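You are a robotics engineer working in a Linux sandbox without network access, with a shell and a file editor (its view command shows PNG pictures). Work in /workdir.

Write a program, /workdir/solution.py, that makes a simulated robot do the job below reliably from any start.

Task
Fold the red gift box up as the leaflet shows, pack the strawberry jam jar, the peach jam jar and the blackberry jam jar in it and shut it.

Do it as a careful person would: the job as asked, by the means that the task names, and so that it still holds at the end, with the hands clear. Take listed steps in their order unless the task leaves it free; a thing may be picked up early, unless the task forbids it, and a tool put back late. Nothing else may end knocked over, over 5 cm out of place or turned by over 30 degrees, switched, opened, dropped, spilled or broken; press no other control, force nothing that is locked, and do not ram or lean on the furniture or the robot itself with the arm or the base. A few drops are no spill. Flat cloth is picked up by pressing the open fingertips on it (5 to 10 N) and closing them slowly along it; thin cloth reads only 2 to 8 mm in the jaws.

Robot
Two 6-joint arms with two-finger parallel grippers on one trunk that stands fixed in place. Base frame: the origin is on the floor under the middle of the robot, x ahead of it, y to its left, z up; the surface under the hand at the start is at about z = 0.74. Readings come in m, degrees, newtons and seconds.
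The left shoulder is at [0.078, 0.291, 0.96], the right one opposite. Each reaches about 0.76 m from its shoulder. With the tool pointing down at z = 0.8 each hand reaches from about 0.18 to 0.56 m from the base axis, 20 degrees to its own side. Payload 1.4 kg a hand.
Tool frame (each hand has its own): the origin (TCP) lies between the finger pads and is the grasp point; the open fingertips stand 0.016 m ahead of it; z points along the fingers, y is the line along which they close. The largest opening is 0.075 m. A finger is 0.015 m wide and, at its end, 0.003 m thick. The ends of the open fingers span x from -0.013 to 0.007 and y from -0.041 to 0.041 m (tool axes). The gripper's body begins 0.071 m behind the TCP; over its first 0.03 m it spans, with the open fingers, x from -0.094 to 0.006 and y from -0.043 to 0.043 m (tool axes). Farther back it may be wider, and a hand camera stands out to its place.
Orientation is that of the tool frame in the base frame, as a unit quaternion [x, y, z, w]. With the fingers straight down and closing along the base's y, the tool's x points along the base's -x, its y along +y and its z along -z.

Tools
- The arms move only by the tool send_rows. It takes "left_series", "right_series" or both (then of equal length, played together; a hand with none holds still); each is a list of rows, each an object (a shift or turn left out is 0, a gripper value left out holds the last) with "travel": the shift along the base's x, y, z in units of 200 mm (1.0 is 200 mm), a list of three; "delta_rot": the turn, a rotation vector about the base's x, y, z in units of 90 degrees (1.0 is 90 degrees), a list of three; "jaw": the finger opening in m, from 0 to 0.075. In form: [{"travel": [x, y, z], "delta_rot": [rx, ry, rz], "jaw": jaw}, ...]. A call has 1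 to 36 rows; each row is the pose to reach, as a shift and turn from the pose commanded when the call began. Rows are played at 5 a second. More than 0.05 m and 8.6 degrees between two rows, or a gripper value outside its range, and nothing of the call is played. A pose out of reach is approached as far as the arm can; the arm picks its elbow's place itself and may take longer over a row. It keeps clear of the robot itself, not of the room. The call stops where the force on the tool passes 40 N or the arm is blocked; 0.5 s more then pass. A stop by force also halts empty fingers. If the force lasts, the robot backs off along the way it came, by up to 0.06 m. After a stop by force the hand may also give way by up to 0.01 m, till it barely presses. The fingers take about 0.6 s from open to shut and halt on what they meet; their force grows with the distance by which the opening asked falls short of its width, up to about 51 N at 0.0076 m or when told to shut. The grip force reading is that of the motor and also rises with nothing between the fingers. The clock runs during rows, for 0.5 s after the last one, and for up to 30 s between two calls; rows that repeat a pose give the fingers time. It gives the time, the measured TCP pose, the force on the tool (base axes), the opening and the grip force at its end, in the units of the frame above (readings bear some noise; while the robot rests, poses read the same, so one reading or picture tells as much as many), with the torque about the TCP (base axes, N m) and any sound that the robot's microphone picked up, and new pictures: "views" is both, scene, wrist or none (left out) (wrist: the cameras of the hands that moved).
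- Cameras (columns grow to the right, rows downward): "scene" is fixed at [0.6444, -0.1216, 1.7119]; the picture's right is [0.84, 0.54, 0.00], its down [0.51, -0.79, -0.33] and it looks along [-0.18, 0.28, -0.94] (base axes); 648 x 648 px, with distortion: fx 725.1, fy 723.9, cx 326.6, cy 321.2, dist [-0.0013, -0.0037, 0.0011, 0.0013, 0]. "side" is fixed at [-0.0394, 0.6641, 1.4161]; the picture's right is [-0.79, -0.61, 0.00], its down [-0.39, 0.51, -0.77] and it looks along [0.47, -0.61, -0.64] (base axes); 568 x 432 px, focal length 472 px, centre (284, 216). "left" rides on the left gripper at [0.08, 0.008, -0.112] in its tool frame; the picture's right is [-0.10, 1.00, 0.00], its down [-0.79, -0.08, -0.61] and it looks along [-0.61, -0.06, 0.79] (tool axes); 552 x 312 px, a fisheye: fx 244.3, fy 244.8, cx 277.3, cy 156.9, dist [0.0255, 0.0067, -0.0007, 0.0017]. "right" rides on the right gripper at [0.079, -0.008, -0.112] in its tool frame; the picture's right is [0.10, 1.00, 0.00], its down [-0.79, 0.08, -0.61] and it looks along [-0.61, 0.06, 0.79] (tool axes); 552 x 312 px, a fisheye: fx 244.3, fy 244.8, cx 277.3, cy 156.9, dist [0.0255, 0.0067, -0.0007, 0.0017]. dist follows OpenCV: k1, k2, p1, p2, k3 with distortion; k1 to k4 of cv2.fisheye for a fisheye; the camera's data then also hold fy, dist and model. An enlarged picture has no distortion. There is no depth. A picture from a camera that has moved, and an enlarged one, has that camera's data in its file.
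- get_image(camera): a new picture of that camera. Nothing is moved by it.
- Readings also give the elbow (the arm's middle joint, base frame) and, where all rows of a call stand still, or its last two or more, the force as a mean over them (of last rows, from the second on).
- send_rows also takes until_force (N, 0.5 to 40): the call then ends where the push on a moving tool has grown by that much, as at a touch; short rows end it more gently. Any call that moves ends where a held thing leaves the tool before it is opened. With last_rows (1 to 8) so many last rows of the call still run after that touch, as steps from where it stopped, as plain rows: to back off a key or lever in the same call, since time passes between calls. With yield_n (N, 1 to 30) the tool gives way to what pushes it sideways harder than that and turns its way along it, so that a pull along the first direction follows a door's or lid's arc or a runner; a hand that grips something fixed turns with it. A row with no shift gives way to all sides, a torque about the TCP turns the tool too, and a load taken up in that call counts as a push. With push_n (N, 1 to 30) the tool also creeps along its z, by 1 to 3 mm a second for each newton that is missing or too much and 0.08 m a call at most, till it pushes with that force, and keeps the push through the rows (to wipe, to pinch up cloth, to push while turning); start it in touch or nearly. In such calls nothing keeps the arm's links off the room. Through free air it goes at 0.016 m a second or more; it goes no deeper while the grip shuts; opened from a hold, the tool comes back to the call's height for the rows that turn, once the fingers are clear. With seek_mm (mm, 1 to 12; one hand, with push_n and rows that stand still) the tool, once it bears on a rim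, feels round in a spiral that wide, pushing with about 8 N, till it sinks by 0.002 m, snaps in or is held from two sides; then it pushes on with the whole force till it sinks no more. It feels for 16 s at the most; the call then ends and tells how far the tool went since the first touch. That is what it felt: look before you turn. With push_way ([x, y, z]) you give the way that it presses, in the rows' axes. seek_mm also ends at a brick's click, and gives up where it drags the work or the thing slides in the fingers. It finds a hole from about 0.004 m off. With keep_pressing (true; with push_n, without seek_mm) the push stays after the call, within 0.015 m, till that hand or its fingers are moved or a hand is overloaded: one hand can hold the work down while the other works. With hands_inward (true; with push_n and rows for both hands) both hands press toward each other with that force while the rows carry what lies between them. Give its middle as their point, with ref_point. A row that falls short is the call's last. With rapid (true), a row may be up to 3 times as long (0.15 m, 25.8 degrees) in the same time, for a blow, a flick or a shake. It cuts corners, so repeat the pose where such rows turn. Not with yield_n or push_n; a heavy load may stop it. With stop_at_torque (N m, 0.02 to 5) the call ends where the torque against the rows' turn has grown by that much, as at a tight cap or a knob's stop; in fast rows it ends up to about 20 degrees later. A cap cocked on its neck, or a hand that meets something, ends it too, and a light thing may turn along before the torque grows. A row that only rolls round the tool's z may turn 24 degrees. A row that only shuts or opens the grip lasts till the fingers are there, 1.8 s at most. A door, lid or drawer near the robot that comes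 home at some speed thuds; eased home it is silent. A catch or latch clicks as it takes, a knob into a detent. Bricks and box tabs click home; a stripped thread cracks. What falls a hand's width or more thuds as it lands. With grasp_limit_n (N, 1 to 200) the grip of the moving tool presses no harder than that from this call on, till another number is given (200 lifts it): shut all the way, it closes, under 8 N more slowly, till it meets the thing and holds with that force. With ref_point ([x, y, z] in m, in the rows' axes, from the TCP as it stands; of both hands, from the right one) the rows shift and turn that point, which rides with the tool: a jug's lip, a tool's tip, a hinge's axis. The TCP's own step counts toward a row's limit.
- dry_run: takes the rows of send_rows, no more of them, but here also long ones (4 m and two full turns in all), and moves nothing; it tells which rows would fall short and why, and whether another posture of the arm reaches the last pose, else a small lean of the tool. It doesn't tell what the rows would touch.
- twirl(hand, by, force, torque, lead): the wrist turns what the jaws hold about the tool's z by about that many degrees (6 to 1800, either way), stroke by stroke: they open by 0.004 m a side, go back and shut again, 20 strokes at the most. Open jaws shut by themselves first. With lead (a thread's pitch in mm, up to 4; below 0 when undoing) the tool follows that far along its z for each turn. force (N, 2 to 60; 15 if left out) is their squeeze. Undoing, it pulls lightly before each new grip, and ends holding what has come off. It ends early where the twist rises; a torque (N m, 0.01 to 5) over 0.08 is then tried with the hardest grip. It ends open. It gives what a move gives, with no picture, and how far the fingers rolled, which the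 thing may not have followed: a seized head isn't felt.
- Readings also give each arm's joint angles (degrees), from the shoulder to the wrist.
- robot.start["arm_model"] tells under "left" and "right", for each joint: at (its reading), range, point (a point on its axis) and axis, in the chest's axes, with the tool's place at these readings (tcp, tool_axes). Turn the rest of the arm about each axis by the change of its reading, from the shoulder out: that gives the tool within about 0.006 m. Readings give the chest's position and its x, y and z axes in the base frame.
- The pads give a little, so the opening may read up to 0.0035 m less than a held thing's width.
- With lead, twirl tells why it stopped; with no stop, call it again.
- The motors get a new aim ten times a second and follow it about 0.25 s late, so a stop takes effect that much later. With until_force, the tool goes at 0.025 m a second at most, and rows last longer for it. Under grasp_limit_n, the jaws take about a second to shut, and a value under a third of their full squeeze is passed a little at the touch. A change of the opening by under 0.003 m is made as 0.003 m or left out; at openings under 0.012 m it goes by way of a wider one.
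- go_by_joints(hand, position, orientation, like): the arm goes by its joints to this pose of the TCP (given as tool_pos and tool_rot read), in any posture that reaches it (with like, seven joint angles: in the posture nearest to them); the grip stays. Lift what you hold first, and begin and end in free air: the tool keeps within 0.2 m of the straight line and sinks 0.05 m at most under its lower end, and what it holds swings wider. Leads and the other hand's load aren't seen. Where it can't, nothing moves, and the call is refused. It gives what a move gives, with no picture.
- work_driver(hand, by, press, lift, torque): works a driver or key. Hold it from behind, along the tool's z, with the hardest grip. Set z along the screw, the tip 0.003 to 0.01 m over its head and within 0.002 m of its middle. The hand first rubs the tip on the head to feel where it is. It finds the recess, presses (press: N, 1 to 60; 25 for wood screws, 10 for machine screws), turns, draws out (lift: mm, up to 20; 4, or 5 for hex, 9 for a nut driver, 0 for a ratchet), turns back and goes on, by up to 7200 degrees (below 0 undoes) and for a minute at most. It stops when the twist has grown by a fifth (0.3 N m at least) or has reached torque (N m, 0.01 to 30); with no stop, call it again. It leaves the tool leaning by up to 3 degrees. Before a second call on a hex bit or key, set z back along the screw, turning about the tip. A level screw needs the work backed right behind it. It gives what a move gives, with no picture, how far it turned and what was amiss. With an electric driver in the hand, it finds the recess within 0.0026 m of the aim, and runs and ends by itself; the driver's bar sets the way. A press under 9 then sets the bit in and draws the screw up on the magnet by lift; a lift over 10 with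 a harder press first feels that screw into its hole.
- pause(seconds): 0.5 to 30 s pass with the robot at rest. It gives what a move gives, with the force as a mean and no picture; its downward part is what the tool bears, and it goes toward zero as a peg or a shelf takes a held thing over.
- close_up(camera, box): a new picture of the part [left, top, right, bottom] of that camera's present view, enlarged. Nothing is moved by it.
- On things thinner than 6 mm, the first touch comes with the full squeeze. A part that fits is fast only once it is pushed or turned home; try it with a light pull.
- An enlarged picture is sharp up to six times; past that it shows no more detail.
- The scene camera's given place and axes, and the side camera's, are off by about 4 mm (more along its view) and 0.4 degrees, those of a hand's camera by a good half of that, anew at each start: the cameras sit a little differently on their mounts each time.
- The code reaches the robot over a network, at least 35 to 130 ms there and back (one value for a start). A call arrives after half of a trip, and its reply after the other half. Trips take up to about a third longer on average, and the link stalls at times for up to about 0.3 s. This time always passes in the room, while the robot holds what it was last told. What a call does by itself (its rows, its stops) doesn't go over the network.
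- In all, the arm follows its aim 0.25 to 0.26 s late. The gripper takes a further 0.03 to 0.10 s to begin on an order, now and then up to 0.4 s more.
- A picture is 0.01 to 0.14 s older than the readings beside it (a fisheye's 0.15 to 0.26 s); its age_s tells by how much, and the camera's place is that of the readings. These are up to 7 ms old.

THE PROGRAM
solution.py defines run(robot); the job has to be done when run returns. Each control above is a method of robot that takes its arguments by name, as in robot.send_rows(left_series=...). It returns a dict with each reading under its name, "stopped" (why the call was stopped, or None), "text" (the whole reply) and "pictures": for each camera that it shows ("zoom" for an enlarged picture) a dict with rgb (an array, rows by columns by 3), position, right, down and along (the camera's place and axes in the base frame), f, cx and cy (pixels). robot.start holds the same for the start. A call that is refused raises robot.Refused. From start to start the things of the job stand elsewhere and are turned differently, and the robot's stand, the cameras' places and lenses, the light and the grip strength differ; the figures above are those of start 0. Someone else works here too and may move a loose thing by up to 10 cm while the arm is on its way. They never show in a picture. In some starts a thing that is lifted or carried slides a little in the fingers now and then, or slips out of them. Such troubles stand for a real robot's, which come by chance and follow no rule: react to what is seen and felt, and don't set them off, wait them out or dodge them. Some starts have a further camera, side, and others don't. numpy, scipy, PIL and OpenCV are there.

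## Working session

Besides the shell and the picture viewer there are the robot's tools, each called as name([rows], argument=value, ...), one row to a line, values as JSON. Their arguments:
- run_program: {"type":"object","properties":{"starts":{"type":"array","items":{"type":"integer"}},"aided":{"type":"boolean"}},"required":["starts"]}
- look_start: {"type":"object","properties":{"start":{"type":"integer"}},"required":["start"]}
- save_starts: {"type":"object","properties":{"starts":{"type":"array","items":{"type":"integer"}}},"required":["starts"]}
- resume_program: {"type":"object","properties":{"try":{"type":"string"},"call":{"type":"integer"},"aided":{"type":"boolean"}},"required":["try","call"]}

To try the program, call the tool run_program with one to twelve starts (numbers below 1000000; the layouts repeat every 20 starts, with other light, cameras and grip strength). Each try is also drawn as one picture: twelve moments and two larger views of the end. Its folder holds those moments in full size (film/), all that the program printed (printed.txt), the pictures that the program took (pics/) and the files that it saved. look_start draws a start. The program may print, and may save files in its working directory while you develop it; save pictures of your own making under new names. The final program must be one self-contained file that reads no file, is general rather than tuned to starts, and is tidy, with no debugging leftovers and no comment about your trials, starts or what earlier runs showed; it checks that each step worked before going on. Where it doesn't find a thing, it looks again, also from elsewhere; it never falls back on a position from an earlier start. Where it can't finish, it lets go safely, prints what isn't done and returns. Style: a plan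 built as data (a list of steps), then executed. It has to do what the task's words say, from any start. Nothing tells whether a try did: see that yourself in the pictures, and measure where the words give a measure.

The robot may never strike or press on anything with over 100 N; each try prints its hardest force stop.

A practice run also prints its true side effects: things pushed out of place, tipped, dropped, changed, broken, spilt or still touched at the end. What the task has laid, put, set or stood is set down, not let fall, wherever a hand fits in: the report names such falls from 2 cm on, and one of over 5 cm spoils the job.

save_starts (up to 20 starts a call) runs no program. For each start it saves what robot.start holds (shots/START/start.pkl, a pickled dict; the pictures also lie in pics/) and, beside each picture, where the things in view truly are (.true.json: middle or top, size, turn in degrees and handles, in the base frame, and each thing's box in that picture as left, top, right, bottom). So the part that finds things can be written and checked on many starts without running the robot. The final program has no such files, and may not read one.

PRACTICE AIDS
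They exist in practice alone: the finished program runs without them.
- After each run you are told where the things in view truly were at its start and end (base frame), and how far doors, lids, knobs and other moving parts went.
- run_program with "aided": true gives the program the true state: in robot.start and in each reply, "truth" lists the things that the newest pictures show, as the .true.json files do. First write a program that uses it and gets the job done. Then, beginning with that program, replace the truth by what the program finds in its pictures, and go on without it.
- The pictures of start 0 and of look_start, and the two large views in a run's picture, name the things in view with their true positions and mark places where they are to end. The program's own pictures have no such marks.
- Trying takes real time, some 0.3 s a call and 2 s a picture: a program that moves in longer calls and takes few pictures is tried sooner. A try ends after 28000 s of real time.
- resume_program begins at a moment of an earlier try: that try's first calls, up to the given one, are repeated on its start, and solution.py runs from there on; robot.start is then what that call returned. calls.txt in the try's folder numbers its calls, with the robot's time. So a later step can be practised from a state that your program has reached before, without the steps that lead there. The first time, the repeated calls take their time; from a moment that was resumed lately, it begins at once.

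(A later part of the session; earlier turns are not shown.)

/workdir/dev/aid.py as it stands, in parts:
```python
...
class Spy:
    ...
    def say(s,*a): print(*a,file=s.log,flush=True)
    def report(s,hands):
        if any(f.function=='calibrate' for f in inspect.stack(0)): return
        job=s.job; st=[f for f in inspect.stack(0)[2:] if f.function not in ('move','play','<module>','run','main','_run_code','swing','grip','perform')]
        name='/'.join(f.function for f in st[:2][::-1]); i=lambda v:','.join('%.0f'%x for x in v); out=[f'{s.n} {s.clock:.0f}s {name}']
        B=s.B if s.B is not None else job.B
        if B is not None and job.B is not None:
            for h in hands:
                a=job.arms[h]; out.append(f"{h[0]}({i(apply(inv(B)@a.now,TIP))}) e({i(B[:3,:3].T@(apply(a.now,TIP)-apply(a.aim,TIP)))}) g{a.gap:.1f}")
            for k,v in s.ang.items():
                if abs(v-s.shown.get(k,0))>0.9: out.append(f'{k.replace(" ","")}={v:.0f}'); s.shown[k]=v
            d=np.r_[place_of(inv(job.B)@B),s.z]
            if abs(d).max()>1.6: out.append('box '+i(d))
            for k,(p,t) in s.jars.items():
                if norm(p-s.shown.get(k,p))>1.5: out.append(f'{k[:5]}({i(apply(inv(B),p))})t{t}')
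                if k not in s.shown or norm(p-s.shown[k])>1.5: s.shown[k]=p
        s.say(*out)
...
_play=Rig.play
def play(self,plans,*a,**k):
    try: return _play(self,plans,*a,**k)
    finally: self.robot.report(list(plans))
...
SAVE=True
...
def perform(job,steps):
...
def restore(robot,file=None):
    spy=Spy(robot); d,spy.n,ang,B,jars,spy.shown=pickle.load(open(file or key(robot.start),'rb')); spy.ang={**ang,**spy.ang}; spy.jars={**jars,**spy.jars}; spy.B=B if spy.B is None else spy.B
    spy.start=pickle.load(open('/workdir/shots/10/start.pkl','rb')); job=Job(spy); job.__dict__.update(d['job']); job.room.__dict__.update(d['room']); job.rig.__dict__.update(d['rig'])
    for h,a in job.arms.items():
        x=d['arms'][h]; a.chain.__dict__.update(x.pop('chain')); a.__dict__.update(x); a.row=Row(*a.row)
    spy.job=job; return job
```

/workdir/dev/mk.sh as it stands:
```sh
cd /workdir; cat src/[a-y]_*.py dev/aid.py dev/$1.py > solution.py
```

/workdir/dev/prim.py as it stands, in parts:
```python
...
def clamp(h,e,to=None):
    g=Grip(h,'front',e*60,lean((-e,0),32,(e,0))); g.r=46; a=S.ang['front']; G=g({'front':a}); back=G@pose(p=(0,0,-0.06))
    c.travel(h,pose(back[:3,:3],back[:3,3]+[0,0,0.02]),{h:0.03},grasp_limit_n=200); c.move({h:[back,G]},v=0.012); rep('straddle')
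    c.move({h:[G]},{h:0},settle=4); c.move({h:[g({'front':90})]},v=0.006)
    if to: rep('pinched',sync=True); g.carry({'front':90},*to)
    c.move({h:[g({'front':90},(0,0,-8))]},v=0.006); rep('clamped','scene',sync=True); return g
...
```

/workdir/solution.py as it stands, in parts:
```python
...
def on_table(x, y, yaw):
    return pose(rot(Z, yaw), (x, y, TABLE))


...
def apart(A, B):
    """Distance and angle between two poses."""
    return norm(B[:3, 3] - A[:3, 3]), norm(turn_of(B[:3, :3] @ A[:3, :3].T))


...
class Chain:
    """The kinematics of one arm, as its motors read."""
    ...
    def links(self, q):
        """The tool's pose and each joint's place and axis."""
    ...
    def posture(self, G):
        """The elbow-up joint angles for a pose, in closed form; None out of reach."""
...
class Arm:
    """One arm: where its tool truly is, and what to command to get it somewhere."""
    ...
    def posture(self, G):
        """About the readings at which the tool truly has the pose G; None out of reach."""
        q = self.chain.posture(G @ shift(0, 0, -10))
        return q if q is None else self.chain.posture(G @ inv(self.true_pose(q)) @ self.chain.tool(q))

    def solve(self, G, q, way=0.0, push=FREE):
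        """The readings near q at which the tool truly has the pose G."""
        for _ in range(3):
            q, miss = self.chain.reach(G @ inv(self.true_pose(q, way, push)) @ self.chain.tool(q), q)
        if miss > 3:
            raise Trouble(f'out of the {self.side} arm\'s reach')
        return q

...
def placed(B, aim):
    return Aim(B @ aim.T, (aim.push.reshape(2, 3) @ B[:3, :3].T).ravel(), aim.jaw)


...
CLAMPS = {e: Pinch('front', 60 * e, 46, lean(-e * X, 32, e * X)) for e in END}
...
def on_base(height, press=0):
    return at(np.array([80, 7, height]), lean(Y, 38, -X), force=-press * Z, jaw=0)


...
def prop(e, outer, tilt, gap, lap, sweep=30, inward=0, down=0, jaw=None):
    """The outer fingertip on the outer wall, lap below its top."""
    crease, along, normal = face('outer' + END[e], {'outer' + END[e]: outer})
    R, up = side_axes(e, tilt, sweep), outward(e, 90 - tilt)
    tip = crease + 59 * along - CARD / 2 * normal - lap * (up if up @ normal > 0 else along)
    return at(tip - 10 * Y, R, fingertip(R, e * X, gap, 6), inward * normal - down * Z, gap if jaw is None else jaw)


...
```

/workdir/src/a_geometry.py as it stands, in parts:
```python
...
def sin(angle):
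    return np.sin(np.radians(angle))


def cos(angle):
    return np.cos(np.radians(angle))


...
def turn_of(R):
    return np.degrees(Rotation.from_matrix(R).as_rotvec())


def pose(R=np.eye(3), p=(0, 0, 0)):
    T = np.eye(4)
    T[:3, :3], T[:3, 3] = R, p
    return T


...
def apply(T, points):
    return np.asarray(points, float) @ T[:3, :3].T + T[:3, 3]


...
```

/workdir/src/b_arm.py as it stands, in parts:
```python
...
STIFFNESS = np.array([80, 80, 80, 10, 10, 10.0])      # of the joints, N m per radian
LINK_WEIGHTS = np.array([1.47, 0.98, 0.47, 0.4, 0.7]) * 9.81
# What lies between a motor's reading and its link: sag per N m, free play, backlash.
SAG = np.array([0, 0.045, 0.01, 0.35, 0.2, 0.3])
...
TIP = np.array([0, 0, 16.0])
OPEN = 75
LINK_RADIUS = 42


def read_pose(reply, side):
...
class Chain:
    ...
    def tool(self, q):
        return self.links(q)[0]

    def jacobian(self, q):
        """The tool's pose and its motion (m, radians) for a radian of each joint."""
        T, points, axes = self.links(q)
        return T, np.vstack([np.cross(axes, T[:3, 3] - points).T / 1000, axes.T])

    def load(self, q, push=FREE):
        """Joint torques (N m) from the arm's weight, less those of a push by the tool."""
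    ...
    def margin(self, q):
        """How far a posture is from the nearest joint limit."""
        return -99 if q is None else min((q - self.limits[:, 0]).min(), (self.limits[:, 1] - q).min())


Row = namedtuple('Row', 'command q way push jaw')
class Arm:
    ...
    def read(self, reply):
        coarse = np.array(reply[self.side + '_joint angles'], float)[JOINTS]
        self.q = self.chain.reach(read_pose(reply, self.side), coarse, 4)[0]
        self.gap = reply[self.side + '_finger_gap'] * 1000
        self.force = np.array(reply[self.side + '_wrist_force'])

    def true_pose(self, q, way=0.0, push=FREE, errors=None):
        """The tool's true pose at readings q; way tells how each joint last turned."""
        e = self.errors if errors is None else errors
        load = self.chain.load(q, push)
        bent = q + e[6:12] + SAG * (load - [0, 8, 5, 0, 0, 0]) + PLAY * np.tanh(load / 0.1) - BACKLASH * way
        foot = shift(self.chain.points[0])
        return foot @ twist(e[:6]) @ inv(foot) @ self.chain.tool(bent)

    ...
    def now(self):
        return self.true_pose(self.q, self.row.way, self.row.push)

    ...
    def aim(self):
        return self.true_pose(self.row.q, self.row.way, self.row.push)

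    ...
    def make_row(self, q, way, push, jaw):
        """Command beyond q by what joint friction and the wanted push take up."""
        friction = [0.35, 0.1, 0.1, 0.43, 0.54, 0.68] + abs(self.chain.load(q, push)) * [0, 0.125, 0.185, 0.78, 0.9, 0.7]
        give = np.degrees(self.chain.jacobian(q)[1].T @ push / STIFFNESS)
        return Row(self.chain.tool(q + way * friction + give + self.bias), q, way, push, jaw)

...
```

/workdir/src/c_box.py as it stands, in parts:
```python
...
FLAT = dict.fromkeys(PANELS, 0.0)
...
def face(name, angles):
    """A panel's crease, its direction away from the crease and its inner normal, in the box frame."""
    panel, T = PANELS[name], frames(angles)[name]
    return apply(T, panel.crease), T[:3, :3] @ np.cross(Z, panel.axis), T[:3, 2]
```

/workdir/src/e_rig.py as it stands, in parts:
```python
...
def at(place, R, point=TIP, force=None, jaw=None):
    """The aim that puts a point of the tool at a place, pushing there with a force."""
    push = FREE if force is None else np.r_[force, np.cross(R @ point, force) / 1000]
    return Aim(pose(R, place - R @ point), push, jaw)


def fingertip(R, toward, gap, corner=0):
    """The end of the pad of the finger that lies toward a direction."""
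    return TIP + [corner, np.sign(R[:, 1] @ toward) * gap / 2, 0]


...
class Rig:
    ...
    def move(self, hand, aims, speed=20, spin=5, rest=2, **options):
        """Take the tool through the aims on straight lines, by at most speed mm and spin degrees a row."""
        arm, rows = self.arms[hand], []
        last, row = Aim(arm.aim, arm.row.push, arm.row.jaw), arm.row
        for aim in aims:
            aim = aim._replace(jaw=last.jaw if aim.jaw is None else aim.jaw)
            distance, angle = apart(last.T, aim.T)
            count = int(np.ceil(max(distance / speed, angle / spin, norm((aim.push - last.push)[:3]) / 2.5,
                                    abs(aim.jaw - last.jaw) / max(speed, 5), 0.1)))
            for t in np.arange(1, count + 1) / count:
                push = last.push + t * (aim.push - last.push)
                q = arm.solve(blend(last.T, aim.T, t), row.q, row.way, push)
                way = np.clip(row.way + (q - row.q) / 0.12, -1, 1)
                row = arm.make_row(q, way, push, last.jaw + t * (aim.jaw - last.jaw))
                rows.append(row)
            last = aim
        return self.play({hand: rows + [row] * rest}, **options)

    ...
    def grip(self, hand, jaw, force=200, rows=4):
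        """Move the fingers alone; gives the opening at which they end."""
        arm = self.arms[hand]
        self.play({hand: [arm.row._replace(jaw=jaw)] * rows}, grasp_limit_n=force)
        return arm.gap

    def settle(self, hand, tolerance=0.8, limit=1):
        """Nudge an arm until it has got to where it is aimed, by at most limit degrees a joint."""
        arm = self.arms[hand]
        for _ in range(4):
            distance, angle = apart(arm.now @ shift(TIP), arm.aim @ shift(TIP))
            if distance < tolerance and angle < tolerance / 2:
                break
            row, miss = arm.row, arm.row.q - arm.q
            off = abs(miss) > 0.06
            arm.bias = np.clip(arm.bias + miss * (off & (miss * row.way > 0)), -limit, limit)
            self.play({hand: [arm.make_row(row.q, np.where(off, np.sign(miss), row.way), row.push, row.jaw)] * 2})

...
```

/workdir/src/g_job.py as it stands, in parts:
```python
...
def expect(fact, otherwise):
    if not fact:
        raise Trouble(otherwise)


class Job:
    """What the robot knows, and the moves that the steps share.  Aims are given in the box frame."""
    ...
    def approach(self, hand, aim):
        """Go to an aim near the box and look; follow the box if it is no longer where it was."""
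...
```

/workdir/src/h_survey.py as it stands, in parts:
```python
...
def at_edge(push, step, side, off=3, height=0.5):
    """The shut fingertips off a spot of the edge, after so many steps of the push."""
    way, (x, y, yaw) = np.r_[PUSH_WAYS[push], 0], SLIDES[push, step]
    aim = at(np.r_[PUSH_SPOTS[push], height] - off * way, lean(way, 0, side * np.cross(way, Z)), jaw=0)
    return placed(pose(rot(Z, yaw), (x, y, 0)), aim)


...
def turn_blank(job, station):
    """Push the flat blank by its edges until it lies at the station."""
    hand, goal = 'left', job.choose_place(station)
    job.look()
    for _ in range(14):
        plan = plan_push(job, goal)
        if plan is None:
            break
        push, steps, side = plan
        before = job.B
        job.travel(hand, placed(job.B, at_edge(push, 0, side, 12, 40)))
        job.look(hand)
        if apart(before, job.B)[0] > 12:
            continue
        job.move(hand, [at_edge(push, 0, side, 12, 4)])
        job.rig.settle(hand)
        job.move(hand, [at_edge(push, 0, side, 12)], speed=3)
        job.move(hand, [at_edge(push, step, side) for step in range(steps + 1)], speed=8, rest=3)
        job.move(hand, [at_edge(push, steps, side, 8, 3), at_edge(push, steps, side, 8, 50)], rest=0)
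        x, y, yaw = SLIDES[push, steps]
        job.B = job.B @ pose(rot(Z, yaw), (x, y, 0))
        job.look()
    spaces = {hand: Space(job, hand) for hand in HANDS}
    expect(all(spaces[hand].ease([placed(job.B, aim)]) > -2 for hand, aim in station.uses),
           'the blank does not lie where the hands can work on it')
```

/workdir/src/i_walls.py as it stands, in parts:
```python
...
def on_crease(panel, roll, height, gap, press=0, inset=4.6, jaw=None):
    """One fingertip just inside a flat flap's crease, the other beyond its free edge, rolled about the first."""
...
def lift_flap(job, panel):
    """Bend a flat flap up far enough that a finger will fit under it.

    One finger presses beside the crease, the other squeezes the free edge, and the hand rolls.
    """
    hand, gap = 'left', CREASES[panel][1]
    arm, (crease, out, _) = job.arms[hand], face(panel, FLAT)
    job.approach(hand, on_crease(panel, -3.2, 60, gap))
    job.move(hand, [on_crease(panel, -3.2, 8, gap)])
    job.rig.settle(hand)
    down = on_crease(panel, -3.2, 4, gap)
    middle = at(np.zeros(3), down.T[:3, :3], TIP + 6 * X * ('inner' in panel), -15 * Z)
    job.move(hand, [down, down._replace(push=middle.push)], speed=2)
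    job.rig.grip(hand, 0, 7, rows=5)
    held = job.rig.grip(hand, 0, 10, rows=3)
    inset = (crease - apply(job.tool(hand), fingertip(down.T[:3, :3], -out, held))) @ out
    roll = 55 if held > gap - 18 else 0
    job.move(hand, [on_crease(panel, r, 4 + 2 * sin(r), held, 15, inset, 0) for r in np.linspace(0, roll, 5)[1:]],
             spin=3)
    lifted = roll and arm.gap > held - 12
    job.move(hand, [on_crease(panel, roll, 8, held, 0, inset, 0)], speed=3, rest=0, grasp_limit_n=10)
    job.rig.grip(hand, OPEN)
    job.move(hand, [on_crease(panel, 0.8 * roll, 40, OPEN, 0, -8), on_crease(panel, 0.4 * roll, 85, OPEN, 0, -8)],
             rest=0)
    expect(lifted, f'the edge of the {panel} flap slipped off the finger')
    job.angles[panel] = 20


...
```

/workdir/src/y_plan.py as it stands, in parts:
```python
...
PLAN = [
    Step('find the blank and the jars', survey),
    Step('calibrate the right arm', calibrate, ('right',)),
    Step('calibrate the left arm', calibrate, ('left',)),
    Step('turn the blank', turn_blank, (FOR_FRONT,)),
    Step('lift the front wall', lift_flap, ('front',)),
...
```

View /tmp/m.png

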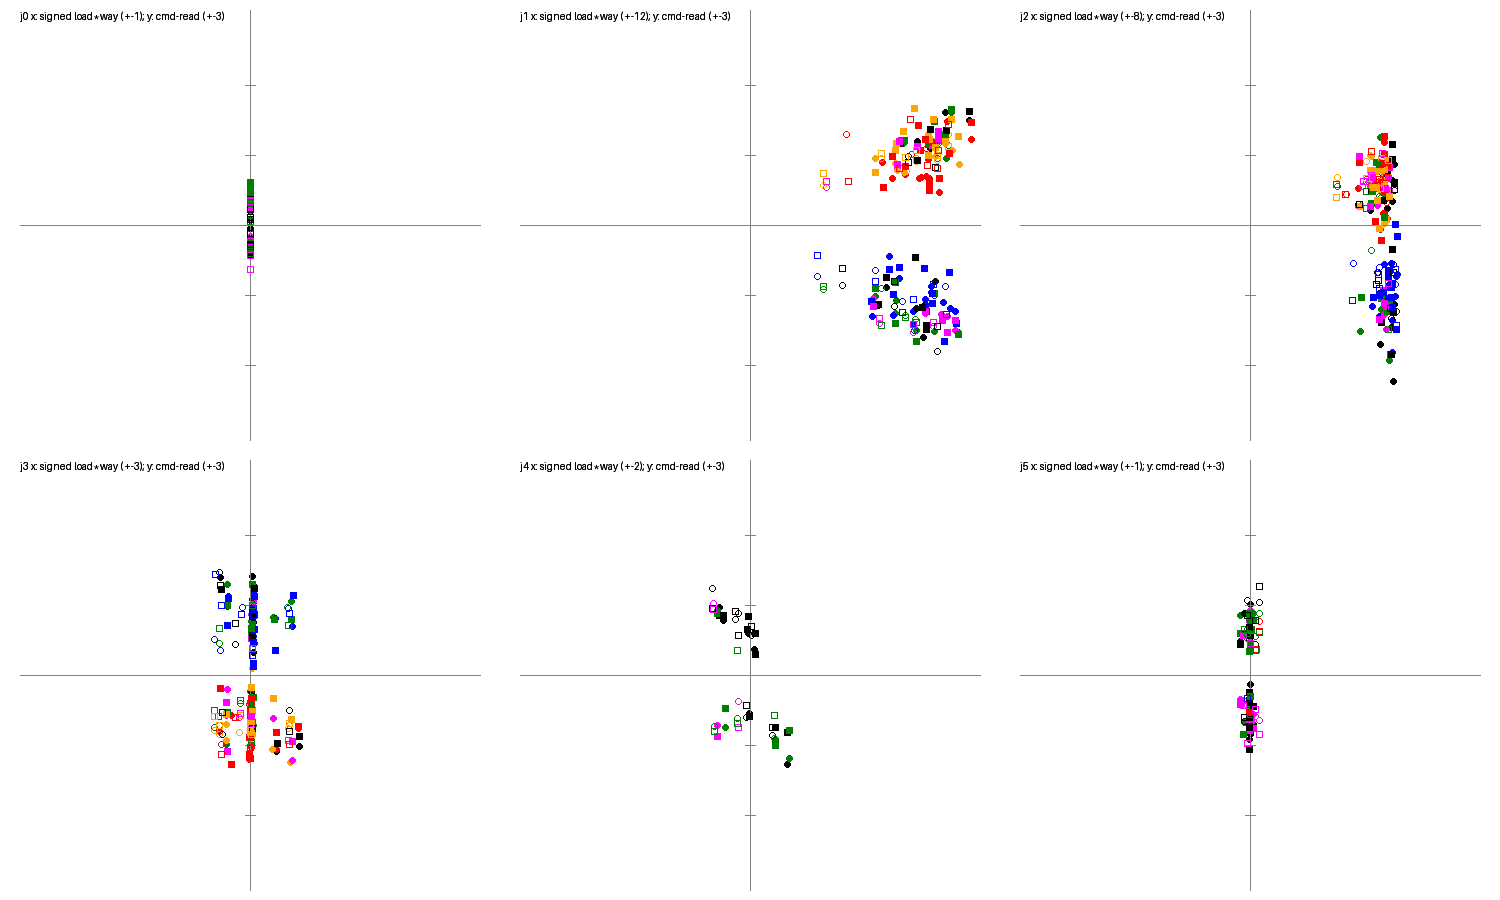

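```bash
cd /workdir; cat > /tmp/an.py <<'E'
import pickle,numpy as np
np.set_printoptions(precision=2,suppress=True,linewidth=200)
A,B=[[d for d in pickle.load(open(f'/workdir/runs/071_start{s}/sysid.pkl','rb')) if d['kind']!='wait'] for s in (16,2)]
g=lambda D,k:np.array([d[k] for d in D]); kind=g(A,'kind')
print('same targets',abs(g(A,'qt')-g(B,'qt')).max(0))
for j in range(6):
    ra,rb=[(g(D,'q')-g(D,'qt'))[:,j] for D in (A,B)]; w=g(A,'way')[:,j]; out=[]
    for sg in (1,-1):
        m=w*sg>0.99; out.append(f'way{sg}: n{m.sum()} mean {ra[m].mean():.2f},{rb[m].mean():.2f} sd {ra[m].std():.2f},{rb[m].std():.2f} corr {np.corrcoef(ra[m],rb[m])[0,1]:.2f}')
    print(j,*out)
D=A+B; kind=g(D,'kind'); R=g(D,'q')-g(D,'qt'); W=g(D,'way'); M=g(D,'qt')-g(D,'q0'); L=g(D,'load'); Q=g(D,'q')
for j in range(6):
    print(j,[f"{k}{'+-'[sg<0]}{(R[m,j]*sg).mean():.2f}±{R[m,j].std():.2f}" for k in ('swing','m0','m1','m2','m3','m4') for sg in (1,-1) if (m:=(kind==k)&(W[:,j]*sg>.99)).sum()>5])
# periodicity
for j in range(6):
  for nm,D in (('A',A),('B',B)):
    m=g(D,'h')=='left'; r=(g(D,'q')-g(D,'qt'))[m,j]; q=g(D,'q')[m,j]; w=g(D,'way')[m,j]; best=[]
    for per in np.exp(np.linspace(np.log(0.3),np.log(120),3000)):
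        F=np.c_[np.ones(len(q)),w,np.sin(2*np.pi*q/per),np.cos(2*np.pi*q/per),w*np.sin(2*np.pi*q/per),w*np.cos(2*np.pi*q/per)]; c=np.linalg.lstsq(F,r,rcond=None)[0]; best.append(((r-F@c).std(),per,c))
    b=min(best,key=lambda x:x[0]); F=F[:,:2]; print(j,nm,'sd0 %.2f -> %.2f per %.2f'%((r-F@np.linalg.lstsq(F,r,rcond=None)[0]).std(),b[0],b[1]),b[2])
E
python3 /tmp/an.py
```

```text
same targets [0.03 0.05 0.05 0.1  0.02 0.05]
0 way1: n49 mean 0.10,0.02 sd 0.19,0.16 corr 0.60 way-1: n32 mean -0.04,-0.01 sd 0.09,0.09 corr 0.05
1 way1: n61 mean 0.17,0.12 sd 0.23,0.25 corr 0.17 way-1: n46 mean 0.02,-0.00 sd 0.27,0.30 corr 0.38
2 way1: n65 mean 0.33,0.31 sd 0.29,0.30 corr -0.02 way-1: n41 mean 0.14,0.03 sd 0.43,0.38 corr 0.34
3 way1: n44 mean -0.30,-0.21 sd 0.32,0.30 corr 0.21 way-1: n63 mean 0.09,0.11 sd 0.28,0.28 corr 0.07
4 way1: n33 mean 0.01,0.04 sd 0.15,0.17 corr 0.54 way-1: n35 mean 0.05,-0.08 sd 0.15,0.13 corr 0.25
5 way1: n41 mean 0.00,0.13 sd 0.18,0.20 corr 0.52 way-1: n40 mean -0.08,-0.12 sd 0.18,0.19 corr 0.14
0 ['swing+0.16±0.20', 'swing-0.07±0.07', 'm0+0.11±0.19', 'm0--0.02±0.08', 'm1+-0.02±0.14', 'm1-0.03±0.05', 'm2+0.07±0.08', 'm2-0.05±0.06', 'm4+-0.06±0.10', 'm4-0.02±0.11']
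1 ['swing+0.06±0.17', 'swing--0.02±0.30', 'm0+0.26±0.30', 'm1+0.10±0.23', 'm1--0.16±0.20', 'm2-0.14±0.28', 'm3+0.13±0.21', 'm4+0.10±0.13', 'm4--0.13±0.17']
2 ['swing+0.42±0.23', 'swing--0.17±0.44', 'm0+0.37±0.34', 'm1+0.29±0.28', 'm1--0.27±0.43', 'm2-0.08±0.35', 'm3+0.27±0.28', 'm4+0.26±0.26', 'm4--0.23±0.20']
3 ['swing+-0.42±0.29', 'swing--0.04±0.32', 'm0--0.16±0.30', 'm1+-0.23±0.30', 'm1--0.07±0.25', 'm2+-0.19±0.31', 'm3--0.12±0.25', 'm4+-0.17±0.23', 'm4--0.02±0.25']
4 ['swing+-0.08±0.16', 'swing--0.03±0.18', 'm0+0.06±0.13', 'm0--0.01±0.17', 'm1+0.07±0.16', 'm1--0.03±0.15', 'm2-0.04±0.14', 'm3-0.04±0.12', 'm4+-0.02±0.16', 'm4-0.06±0.13']
5 ['swing+-0.05±0.24', 'swing-0.04±0.22', 'm0+0.17±0.15', 'm0-0.15±0.16', 'm1+0.02±0.17', 'm1-0.06±0.18', 'm2+0.18±0.11', 'm2-0.17±0.11', 'm4+0.06±0.18', 'm4-0.10±0.17']
0 A sd0 0.11 -> 0.09 per 4.66 [-0.01  0.02 -0.02 -0.09 -0.03 -0.04]
0 B sd0 0.10 -> 0.08 per 2.87 [-0.03 -0.01 -0.01 -0.    0.    0.08]
1 A sd0 0.24 -> 0.21 per 0.63 [ 0.09  0.11  0.02 -0.15 -0.06  0.07]
1 B sd0 0.29 -> 0.25 per 3.19 [ 0.05  0.1  -0.1  -0.18 -0.01 -0.02]
2 A sd0 0.34 -> 0.29 per 0.63 [ 0.33  0.01  0.21  0.1  -0.16 -0.11]
2 B sd0 0.36 -> 0.32 per 0.85 [ 0.22  0.15 -0.1  -0.14  0.06  0.21]
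3 A sd0 0.30 -> 0.27 per 0.66 [-0.14 -0.25 -0.08 -0.08 -0.01  0.12]
3 B sd0 0.30 -> 0.25 per 1.58 [-0.04 -0.16 -0.21  0.09 -0.11  0.03]
4 A sd0 0.13 -> 0.08 per 24.42 [ 0.04 -0.04 -0.06  0.15 -0.05 -0.09]
4 B sd0 0.17 -> 0.13 per 0.98 [-0.    0.08  0.02 -0.05  0.05  0.12]
5 A sd0 0.18 -> 0.14 per 1.05 [-0.02  0.03  0.03 -0.05  0.11  0.08]
5 B sd0 0.19 -> 0.16 per 0.79 [ 0.04  0.14 -0.    0.05  0.15  0.  ]
```

```bash
cd /workdir; python3 - <<'E'
s=open('src/b_arm.py').read()
old=s[s.index("        friction = [0.35"):s.index("        return Row(self.chain.tool(q + way")]
new='''        load = self.chain.load(q, push)
        lag = way * (FRICTION + GEAR_FRICTION * abs(load)) - DROOP * load
        give = np.degrees(self.chain.jacobian(q)[1].T @ push / STIFFNESS)
'''
s=s.replace(old,new).replace("q + way * friction + give + self.bias","q + lag + give + self.bias")
s=s.replace("# What lies between","""# How far a joint trails its command: by friction, by more of it for each N m, by weight that is not made up for.
FRICTION = np.array([0.31, 0.1, 0.1, 0.6, 0.54, 0.6])
GEAR_FRICTION = np.array([0, 0.118, 0.16, 0.78, 0.9, 0.7])
DROOP = np.array([0, 0.008, 0.043, 0, 0, 0])
# What lies between""")
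open('src/b_arm.py','w').write(s)
s=open('src/e_rig.py').read()
s=s.replace("""            for t in np.arange(1, count + 1) / count:
""","""            steps = np.arange(1, count + 1.0)
            if rest and aim.T is aims[-1].T and distance > 8 * count:
                steps = np.insert(steps, -1, count - 0.25)
            for t in steps / count:
""")
old=s[s.index("    def settle("):s.index("    def play(")]
new='''    def settle(self, hand, tolerance=2.5, limit=1):
        """Nudge an arm until its fingertips are where they are aimed, by at most limit degrees a joint."""
        arm = self.arms[hand]
        for _ in range(3):
            if norm(apply(arm.now, TIP) - apply(arm.aim, TIP)) < tolerance:
                break
            row, miss = arm.row, arm.row.q - arm.q
            off = abs(miss) > 0.2
            arm.bias = np.clip(arm.bias + (miss - 0.15 * np.sign(miss)) * (off & (miss * row.way > 0)), -limit, limit)
            self.play({hand: [arm.make_row(row.q, np.where(off, np.sign(miss), row.way), row.push, row.jaw)] * 2})

'''
s=s.replace(old,new)
open('src/e_rig.py','w').write(s)
s=open('dev/aid.py').read()
s=s.replace("'<module>','run','main','_run_code'","'<module>','run','main','_run_code','_run_module_as_main'").replace("g{a.gap:.1f}\")","g{a.gap:.1f}\"+(f\" S{s.last[h+'_grasp_force']:.0f}\" if a.gap>a.row.jaw+2 else '')+(f\" r({i(B[:3,:3].T@w)})\" if abs(w:=turn_of(a.now[:3,:3]@a.aim[:3,:3].T)).max()>2.5 else ''))")
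open('dev/aid.py','w').write(s)
E
sed -i 's/job.rig.settle(hand, 1\.[25])/job.rig.settle(hand)/' src/*.py; grep -n "settle(" src/*.py; grep MARK runs/069_start7/log.txt runs/069_start17/log.txt
cat > dev/x3.py <<'E'
def Q(job,panel,gap,inset,squeeze,press,rolls):
    hand='left'; spy=job.robot
    arm,(crease,out,_)=job.arms[hand],face(panel,FLAT)
    job.approach(hand,on_crease(panel,-3.2,60,gap,0,inset))
    job.move(hand,[on_crease(panel,-3.2,10,gap,0,inset)]); job.rig.settle(hand)
    down=on_crease(panel,-3.2,4,gap,0,inset)
    middle=at(np.zeros(3),down.T[:3,:3],TIP+6*X*('inner' in panel),-press*Z)
    job.move(hand,[down,down._replace(push=middle.push)],speed=2)
    job.rig.grip(hand,0,7,rows=5); held=job.rig.grip(hand,0,squeeze,rows=3)
    inset=(crease-apply(job.tool(hand),fingertip(down.T[:3,:3],-out,held)))@out
    for r in rolls:
        job.move(hand,[on_crease(panel,r,4+2*sin(r),held,press,inset,0)],spin=3,rest=0)
        T=job.tool(hand); spy.say('   ',r,[apply(T,fingertip(down.T[:3,:3],s*out,arm.gap)).round(1) for s in (-1,1)],spy.ang[panel])
        if arm.gap<held-12: break
def run(robot):
    global SAVE; SAVE=False
    Job.look=true_look; job=restore(robot)
    Q(job,'front',68,4.6,10,15,(0,3,6,9,12,15,20,25,30,40))
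E
sh dev/mk.sh x3
```

```text
src/e_rig.py:87:    def settle(self, hand, tolerance=2.5, limit=1):
src/h_survey.py:173:        job.rig.settle(hand)
src/i_walls.py:25:    job.rig.settle(hand)
src/i_walls.py:61:        job.rig.settle(hand)
src/j_sides.py:44:    job.rig.settle(hand)
src/j_sides.py:50:    job.rig.settle(hand, 2)
src/k_pack.py:36:    job.rig.settle(hand)
src/k_pack.py:44:    job.rig.settle(hand)
runs/069_start7/log.txt:MARK  41 88.2
runs/069_start7/log.txt:MARK  111 206.6
runs/069_start17/log.txt:MARK  41 81.4
runs/069_start17/log.txt:MARK  149 255.8
```

resume_program(try="069_start7", call=111, aided=true)

```text
start 7: the program ran to its end; ended at 232 s after 15 calls; force stops 0; side effects: gift is still touched; gift front is still touched; picture: runs/072_start7/film.png
truly, at the start (base frame, m): red gift box middle [0.313, 0.168, 0.741], turned -142.0 degrees; strawberry jam jar middle [0.318, -0.261, 0.761], turned -91.0 degrees; red gift box inside top [0.315, 0.165, 0.743], turned -142.0 degrees; peach jam jar middle [0.393, -0.263, 0.761], turned -91.0 degrees; blackberry jam jar middle [0.468, -0.264, 0.761], turned -91.0 degrees; tasting jar tray middle [0.393, -0.263, 0.746], turned -91.0 degrees; red gift box right back ear middle [0.273, 0.044, 0.741], turned to 0.0 degrees (shut 90.0, open 0.0); red gift box right outer wall middle [0.218, 0.095, 0.741], turned to -0.0 degrees (shut 90.0, open 0.0); red gift box right wall top middle [0.192, 0.075, 0.741], turned to -0.0 degrees (shut 90.0, open 0.0); red gift box right lid wing middle [0.325, -0.011, 0.741], turned to 0.0 degrees (shut 90.0, open 0.0); red gift box right inner wall middle [0.168, 0.056, 0.741], turned to -0.0 degrees (shut 90.0, open 0.0); red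 gift box back wall middle [0.359, 0.108, 0.741], turned to -0.0 degrees (shut 90.0, open 0.0); red gift box right front ear middle [0.183, 0.161, 0.741], turned to -0.0 degrees (shut 90.0, open 0.0); red gift box lid middle [0.404, 0.05, 0.741], turned to -0.0 degrees (shut 90.0, open 0.0); red gift box front wall middle [0.267, 0.227, 0.741], turned to 0.0 degrees (shut 90.0, open 0.0); red gift box tuck flap middle [0.447, -0.006, 0.741], turned to -0.0 degrees (shut 90.0, open 0.0)
truly, at the end (base frame, m): red gift box middle [0.372, 0.211, 0.741], turned -7.0 degrees; strawberry jam jar middle [0.318, -0.261, 0.761], turned -91.0 degrees; red gift box inside top [0.373, 0.215, 0.743], turned -7.0 degrees; peach jam jar middle [0.393, -0.263, 0.761], turned -91.0 degrees; blackberry jam jar middle [0.468, -0.264, 0.761], turned -91.0 degrees; red gift box front wall middle [0.364, 0.144, 0.761], turned to 41.6 degrees (shut 90.0, open 0.0); red gift box left front ear middle [0.257, 0.158, 0.76], turned to 0.1 degrees (shut 90.0, open 0.0); red gift box left outer wall middle [0.253, 0.226, 0.742], turned to 0.1 degrees (shut 90.0, open 0.0); red gift box right front ear middle [0.471, 0.132, 0.76], turned to 0.2 degrees (shut 90.0, open 0.0); red gift box back wall middle [0.381, 0.286, 0.742], turned to 0.0 degrees (shut 90.0, open 0.0); red gift box left wall top middle [0.221, 0.23, 0.742], turned to -0.0 degrees (shut 90.0, open 0.0); red gift box left back ear middle [0.274, 0.298, 0.742], turned to 0.0 degrees (shut 90.0, open 0.0); red gift box right outer wall middle [0.491, 0.197, 0.742], turned to 0.1 degrees (shut 90.0, open 0.0); red gift box left inner wall middle [0.19, 0.234, 0.742], turned to 0.0 degrees (shut 90.0, open 0.0); red gift box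 right wall top middle [0.523, 0.193, 0.742], turned to 0.0 degrees (shut 90.0, open 0.0); red gift box right back ear middle [0.488, 0.272, 0.742], turned to 0.0 degrees (shut 90.0, open 0.0)
truly, parts that move: red gift box right back ear turns from 90 (shut) to 0 (open) degrees: 0 at the start, 0 to 0.1 on the way, 0 at the end; red gift box right outer wall turns from 90 (shut) to 0 (open) degrees: -0 at the start, -0 to 0.1 on the way, 0.1 at the end; red gift box right wall top turns from 90 (shut) to 0 (open) degrees: -0 at the start, -0 to -0 on the way, 0 at the end; red gift box right lid wing turns from 90 (shut) to 0 (open) degrees: 0 at the start, 0 to 0 on the way, 0 at the end; red gift box right inner wall turns from 90 (shut) to 0 (open) degrees: -0 at the start, -0 to -0 on the way, -0 at the end; red gift box back wall turns from 90 (shut) to 0 (open) degrees: -0 at the start, -0 to -0 on the way, 0 at the end; red gift box right front ear turns from 90 (shut) to 0 (open) degrees: -0 at the start, -0 to 0.2 on the way, 0.2 at the end; red gift box lid turns from 90 (shut) to 0 (open) degrees: -0 at the start, -0 to -0 on the way, -0 at the end
```

```bash
cd /workdir; cut -c1-170 $(ls -d runs/* | tail -1)/log.txt
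```

```text
112 210s approach/travel l(-26,-76,59) e(-2,-1,0) g68.3
113 212s Q l(-24,-77,9) e(1,-1,1) g68.3
114 214s Q l(-25,-77,3) e(-0,-1,1) g67.8
115 221s Q l(-25,-76,2) e(0,-3,0) g54.5 S10 box 0,-3,-0,0,0
116 222s Q l(-25,-76,2) e(0,-3,0) g54.5 S10 box 0,-3,-0,0,0
117 223s Q l(-26,-76,3) e(-0,-0,-1) g54.5 S10 front=2 box 0,-3,-0,0,0
    0 [array([-25.4, -51.8,   3.2]), array([ -25.5, -106.3,    2.6])] 2.3
118 224s Q l(-26,-76,5) e(-1,-0,-1) g54.5 S10 front=5 box 0,-3,-0,0,0
    3 [array([-25.5, -51.9,   3.6]), array([ -25.6, -106.3,    5.6])] 4.9
119 225s Q l(-26,-76,6) e(-0,-1,-1) g54.5 S10 front=8 box 0,-3,-0,0,0
    6 [array([-25.3, -52.1,   3.5]), array([ -25.3, -106.3,    8.5])] 8.1
120 226s Q l(-26,-76,7) e(-1,-1,-1) g54.5 S10 front=11 box 0,-3,-0,0,0
    9 [array([-25.5, -52.3,   3.5]), array([ -25.6, -106.2,   11.4])] 10.9
121 227s Q l(-26,-76,10) e(-1,-1,-1) g54.5 S10 front=14 box 0,-3,-0,0,0
    12 [array([-25.6, -52.1,   4. ]), array([ -25.6, -105.5,   15. ])] 14.1
122 228s Q l(-26,-75,11) e(-0,-0,-1) g54.5 S9 front=17 box 0,-3,-0,0,0
    15 [array([-25.5, -51.6,   4. ]), array([ -25.5, -104.5,   17.2])] 16.7
123 229s Q l(-26,-74,13) e(-0,-0,-1) g54.5 S9 front=22 box 0,-3,-0,0,0
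    20 [array([-25.4, -51.5,   4. ]), array([ -25.4, -103. ,   22.1])] 21.9
124 230s Q l(-25,-73,16) e(-0,-0,-1) g54.5 S10 front=27 box 0,-3,-0,0,0
    25 [array([-25. , -51.3,   4.9]), array([ -25.1, -101.1,   27.1])] 26.7
125 231s Q l(-26,-72,18) e(-0,-0,-0) g54.5 S9 front=32 box 0,-3,-0,0,0
    30 [array([-25.4, -51.4,   5. ]), array([-25.4, -99. ,  31.5])] 31.7
126 232s Q l(-25,-69,22) e(-0,0,-0) g54.5 S9 front=42 box 0,-3,-0,0,0
    40 [array([-25.1, -50.9,   5.1]), array([-25.1, -93.2,  39.4])] 41.5
```

```bash
cd /tmp; python3 - <<'E'
exec(open('/workdir/solution.py').read())
np.set_printoptions(precision=1,suppress=True)
st=pickle.load(open('/workdir/shots/10/start.pkl','rb'))
def off(name,h,place,aim):
    a=Arm(st,h); aim=placed(on_table(*place),aim); q=a.solve(aim.T,a.posture(aim.T)); give=np.degrees(a.chain.jacobian(q)[1].T@aim.push/STIFFNESS)
    r=a.make_row(q,np.sign(give),aim.push,0); print(name,'give',give,'dist/angle %.1f %.1f'%apart(r.command,a.chain.tool(q)),'no friction %.1f %.1f'%apart(a.chain.tool(q+give),a.chain.tool(q)))
off('base blocked','right',(385,195,-24),on_base(5.8,11))
off('base old','right',(385,160,-24),on_base(5.8,11))
off('base 8','right',(385,195,-24),on_base(5.8,8))
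off('Q front','left',(375,220,-5),on_crease('front',0,4,57,15))
off('Q front 55','left',(375,220,-5),on_crease('front',55,4,57,15))
off('Q tuck 55','left',(385,190,-24),on_crease('tuck',55,4,52,15))
off('Q inner 55','left',(375,225,-90),on_crease('innerR',55,4,60,15))
off('Q inner 55','left',(375,225,-90),on_crease('innerL',55,4,60,15))
off('click','right',(380,220,-81),prop(1,90,0,9,36,down=13))
off('click','left',(380,220,-81),prop(-1,90,0,9,36,down=13))
off('clamp','right',(380,220,-81),CLAMPS[1].aim({'front':90},8))
E
```

```text
base blocked give [ 0.   4.7  2.8  8.1  4.5 -1.7] dist/angle 117.6 18.2 no friction 102.3 15.9
base old give [ 0.   4.5  2.6  7.8  4.8 -1.7] dist/angle 110.6 17.5 no friction 96.0 15.3
base 8 give [ 0.   3.4  2.   5.9  3.3 -1.3] dist/angle 92.0 13.8 no friction 74.7 11.6
Q front give [ 0.   3.1  1.4 -4.4 -0.9 -0. ] dist/angle 27.5 1.8 no friction 23.0 0.9
Q front 55 give [ 0.   2.8  0.8 -6.2 10.8 -3.1] dist/angle 61.1 14.2 no friction 51.3 12.0
Q tuck 55 give [  0.    4.    1.8   0.7 -11.6   3.1] dist/angle 77.2 14.8 no friction 65.9 12.5
Q inner 55 give [ 0.   3.7  2.  11.9  6.  -2.9] dist/angle 92.7 19.3 no friction 82.8 17.4
Q inner 55 give [  0.    2.9   1.3   3.9 -10.4   2.9] dist/angle 58.5 14.1 no friction 50.2 12.1
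click give [ 0.   4.8  2.8  4.3 -2.6  0.1] dist/angle 88.9 13.9 no friction 78.0 12.1
click give [ 0.   2.6  2.1  6.2 -0.8  0.2] dist/angle 62.9 12.2 no friction 56.5 10.9
clamp give [ 0.   3.   1.7  3.1  1.6 -0. ] dist/angle 64.8 10.0 no friction 50.4 8.0
```

```bash
cd /tmp; python3 - <<'E'
exec(open('/workdir/solution.py').read())
st=pickle.load(open('/workdir/shots/10/start.pkl','rb')); c=Chain(st,'left'); print(c.limits)
for e in range(0,100,10):
    q=np.array([0,40,e,20,90,0.]); P=c.links(q)[1]; print(e,round(norm(P[3]-P[1])),end='; ')
E
```

```text
[[-148.  173.]
 [ -88.  118.]
 [   2.  175.]
 [ -88.   88.]
 [   2.  178.]
 [-118.  118.]]
0 513; 10 516; 20 516; 30 511; 40 503; 50 491; 60 475; 70 455; 80 432; 90 406; 
```

```bash
cd /workdir; python3 - <<'E'
s=open('src/b_arm.py').read()
s=s.replace("""        give = np.degrees(self.chain.jacobian(q)[1].T @ push / STIFFNESS)
""","""        T, J = self.chain.jacobian(q)
        give = np.degrees(J.T @ push / STIFFNESS)
        give *= min(1, MOST_GIVE / (apart(T, self.chain.tool(q + give))[0] + 1e-9))
""")
s=s.replace("LINK_RADIUS = 42\n","LINK_RADIUS = 42\nMOST_GIVE = 92      # commanded much farther beyond what it presses on, an arm counts as blocked\n")
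s=s.replace('''        """How far a posture is from the nearest joint limit."""
        return -99 if q is None else min((q - self.limits[:, 0]).min(), (self.limits[:, 1] - q).min())''','''        """How far a posture is from the nearest joint limit, or from an elbow that is nearly straight."""
        return -99 if q is None else min((q - self.limits[:, 0]).min(), (self.limits[:, 1] - q).min(), q[2] - 32)''')
open('src/b_arm.py','w').write(s)
s=open('src/i_walls.py').read()
old=s[s.index("    job.move(hand, [on_crease(panel, -3.2, 8, gap)])"):s.index("    job.move(hand, [on_crease(panel, roll, 8, held")]
new='''    job.move(hand, [on_crease(panel, -3.2, 10, gap)])
    job.rig.settle(hand)
    down = on_crease(panel, -3.2, 4, gap)
    middle = at(np.zeros(3), down.T[:3, :3], TIP + 6 * X * ('inner' in panel), -15 * Z)
    job.move(hand, [down, down._replace(push=middle.push)], speed=2)
    job.rig.grip(hand, 0, 7, rows=5)
    held = job.rig.grip(hand, 0, 10, rows=3)
    inset = (crease - apply(job.tool(hand), fingertip(down.T[:3, :3], -out, held))) @ out
    for roll in (0, 5, 11, 18, 28, 40, 55):
        job.move(hand, [on_crease(panel, roll, 4 + 2 * sin(roll), held, 15, inset, 0)], spin=3, rest=0,
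                 grasp_limit_n=min(10 + roll / 7, 13))
        if arm.gap < 35:
            break
'''
s=s.replace(old,new).replace("expect(lifted, f'the edge","expect(roll > 45, f'the edge")
open('src/i_walls.py','w').write(s)
s=open('src/h_survey.py').read()
s=s.replace("""        job.move(hand, [at_edge(push, 0, side, 12, 4)])
        job.rig.settle(hand)
        job.move(hand, [at_edge(push, 0, side, 12)], speed=3)
""","""        job.move(hand, [at_edge(push, 0, side, 12, 9)])
        job.rig.settle(hand, 4)
        job.move(hand, [at_edge(push, 0, side, 12, 0)], speed=3, rest=1)
""")
s=s.replace("at_edge(push, steps, side, 8, 50)], rest=0)","at_edge(push, steps, side, 8, 35)], rest=0)")
open('src/h_survey.py','w').write(s)
E
sh dev/mk.sh x2; for s in 10 16 17; do S=$s python3 dev/dry3.py ; done
```

```text
19roll_side l {'arms': -4}; 23pack_jar r {'room': 1}; 25pack_jar r {'room': 1}; 25pack_jar/pinch r {'room': 1}; 
3[349.135.-94.] 4[372.218.-5.] 6[385.160.-19.] 8[375.225.-90.] 15[380.220.-81.] 23[385.85.-90.] pushes 0
sim 614 s, cpu 16 s
19roll_side l {'arms': -4}; 25pack_jar r {'room': 1}; 25pack_jar/pinch r {'room': 1}; 
3[472.194.-76.] 4[461.169.-25.] 6[395.160.-24.] 8[385.225.-90.] 15[390.220.-81.] 23[385.85.-90.] pushes 0
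sim 595 s, cpu 14 s
18approach/travel l {'room': 0}; 19roll_side l {'arms': -4}; 23pack_jar r {'trunk': -12, 'room': 1}; 23pack_jar/pinch r {'trunk': -12}; 24pack_jar r {'trunk': 1}; 24pack_jar/pinch r {'trunk': 1}; 25pack_jar r {'room': 1}; 
3[286.102.-108.] 4[348.221.-6.] 6[375.100.-19.] 8[375.225.-90.] 15[390.220.-81.] 23[385.85.-90.] pushes 0
sim 614 s, cpu 16 s
```

```bash
cd /workdir; cat > dev/from.sh <<'E'
# usage: from.sh first [last]  -> builds a solution that resumes at PLAN step first
cd /workdir; cat > dev/x4.py <<F
def run(robot):
    Job.look=true_look; Job.find_jars=true_jars; job=restore(robot)
    perform(job,range($1,${2:-len(PLAN)}))
F
sh dev/mk.sh x4
E
cat > dev/log.sh <<'E'
# usage: log.sh from_step [to_step] [run dir]
d=${3:-$(ls -d /workdir/runs/* | tail -1)}; awk -v a="^## $1 " -v b="^## ${2:-999} " '$0~a{f=1} $0~b{f=0} f' $d/log.txt | grep -v '^MARK' | sed -e 's/approach\/travel/appr/' -e "s/; the commanded pose.*//" | cut -c1-${W:-150}
E
sh dev/from.sh 7
```

```text
(no output)
```

resume_program(try="069_start10", call=196, aided=true)

```text
start 10: the program ran to its end; ended at 728 s after 187 calls; force stops 0; side effects: gift right front ear is still touched; gift left side is still touched; gift left inner is still touched; picture: runs/073_start10/film.png
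truly, at the start (base frame, m): red gift box middle [0.349, 0.135, 0.741], turned -94.0 degrees; strawberry jam jar middle [0.284, -0.252, 0.761], turned -77.0 degrees; red gift box inside top [0.353, 0.135, 0.743], turned -94.0 degrees; peach jam jar middle [0.357, -0.235, 0.761], turned -77.0 degrees; blackberry jam jar middle [0.43, -0.218, 0.761], turned -77.0 degrees; tasting jar tray middle [0.357, -0.235, 0.746], turned -77.0 degrees; red gift box front wall middle [0.274, 0.14, 0.741], turned to 0.0 degrees (shut 90.0, open 0.0); red gift box right front ear middle [0.268, 0.033, 0.741], turned to -0.0 degrees (shut 90.0, open 0.0); red gift box right outer wall middle [0.341, 0.015, 0.741], turned to -0.0 degrees (shut 90.0, open 0.0); red gift box right inner wall middle [0.336, -0.049, 0.741], turned to -0.0 degrees (shut 90.0, open 0.0); red gift box back wall middle [0.425, 0.13, 0.741], turned to -0.0 degrees (shut 90.0, open 0.0); red gift box right wall top middle [0.338, -0.017, 0.741], turned to -0.0 degrees (shut 90.0, open 0.0); red gift box right back ear middle [0.415, 0.022, 0.741], turned to 0.0 degrees (shut 90.0, open 0.0); red gift box left front ear middle [0.283, 0.247, 0.741], turned to -0.0 degrees (shut 90.0, open 0.0); red gift box left outer wall middle [0.358, 0.255, 0.741], turned to -0.0 degrees (shut 90.0, open 0.0); red gift box left back ear middle [0.43, 0.237, 0.741], turned to 0.0 degrees (shut 90.0, open 0.0)
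truly, at the end (base frame, m): red gift box middle [0.388, 0.216, 0.741], turned -83.0 degrees; strawberry jam jar middle [0.284, -0.252, 0.761], turned -77.0 degrees; red gift box inside top [0.392, 0.217, 0.743], turned -83.0 degrees; peach jam jar middle [0.357, -0.235, 0.761], turned -77.0 degrees; blackberry jam jar middle [0.43, -0.218, 0.761], turned -77.0 degrees; red gift box left inner wall middle [0.378, 0.3, 0.772], turned to 98.5 degrees (shut 90.0, open 0.0); red gift box left outer wall middle [0.377, 0.306, 0.771], turned to 89.6 degrees (shut 90.0, open 0.0); red gift box left wall top middle [0.377, 0.303, 0.8], turned to 81.9 degrees (shut 90.0, open 0.0); red gift box left front ear middle [0.351, 0.3, 0.769], turned to 89.4 degrees (shut 90.0, open 0.0); red gift box right front ear middle [0.373, 0.126, 0.769], turned to 90.8 degrees (shut 90.0, open 0.0); red gift box right back ear middle [0.436, 0.132, 0.774], turned to 85.0 degrees (shut 90.0, open 0.0); red gift box left back ear middle [0.413, 0.308, 0.774], turned to 89.3 degrees (shut 90.0, open 0.0); red gift box right outer wall middle [0.403, 0.098, 0.749], turned to 15.1 degrees (shut 90.0, open 0.0); red gift box right wall top middle [0.407, 0.069, 0.76], turned to 41.1 degrees (shut 90.0, open 0.0); red gift box right inner wall middle [0.408, 0.06, 0.79], turned to 19.3 degrees (shut 90.0, open 0.0); red gift box front wall middle [0.342, 0.21, 0.77], turned to 89.8 degrees (shut 90.0, open 0.0)
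truly, parts that move: red gift box front wall turns from 90 (shut) to 0 (open) degrees: 0 at the start, 0 to 142 on the way, 89.8 at the end; red gift box right front ear turns from 90 (shut) to 0 (open) degrees: -0 at the start, -9 to 172 on the way, 90.8 at the end; red gift box right outer wall turns from 90 (shut) to 0 (open) degrees: -0 at the start, -1.2 to 63.1 on the way, 15.1 at the end; red gift box right inner wall turns from 90 (shut) to 0 (open) degrees: -0 at the start, -0 to 55.8 on the way, 19.3 at the end; red gift box back wall turns from 90 (shut) to 0 (open) degrees: -0 at the start, -0 to 138.7 on the way, 72.8 at the end; red gift box right wall top turns from 90 (shut) to 0 (open) degrees: -0 at the start, -1.7 to 86.6 on the way, 41.1 at the end; red gift box right back ear turns from 90 (shut) to 0 (open) degrees: 0 at the start, -4.9 to 163.1 on the way, 85 at the end; red gift box left front ear turns from 90 (shut) to 0 (open) degrees: -0 at the start, -8.9 to 172 on the way, 89.4 at the end
TROUBLE 20 roll the right wall in the right fingers shut to 2.6 mm roll_side/pinch/expect
```

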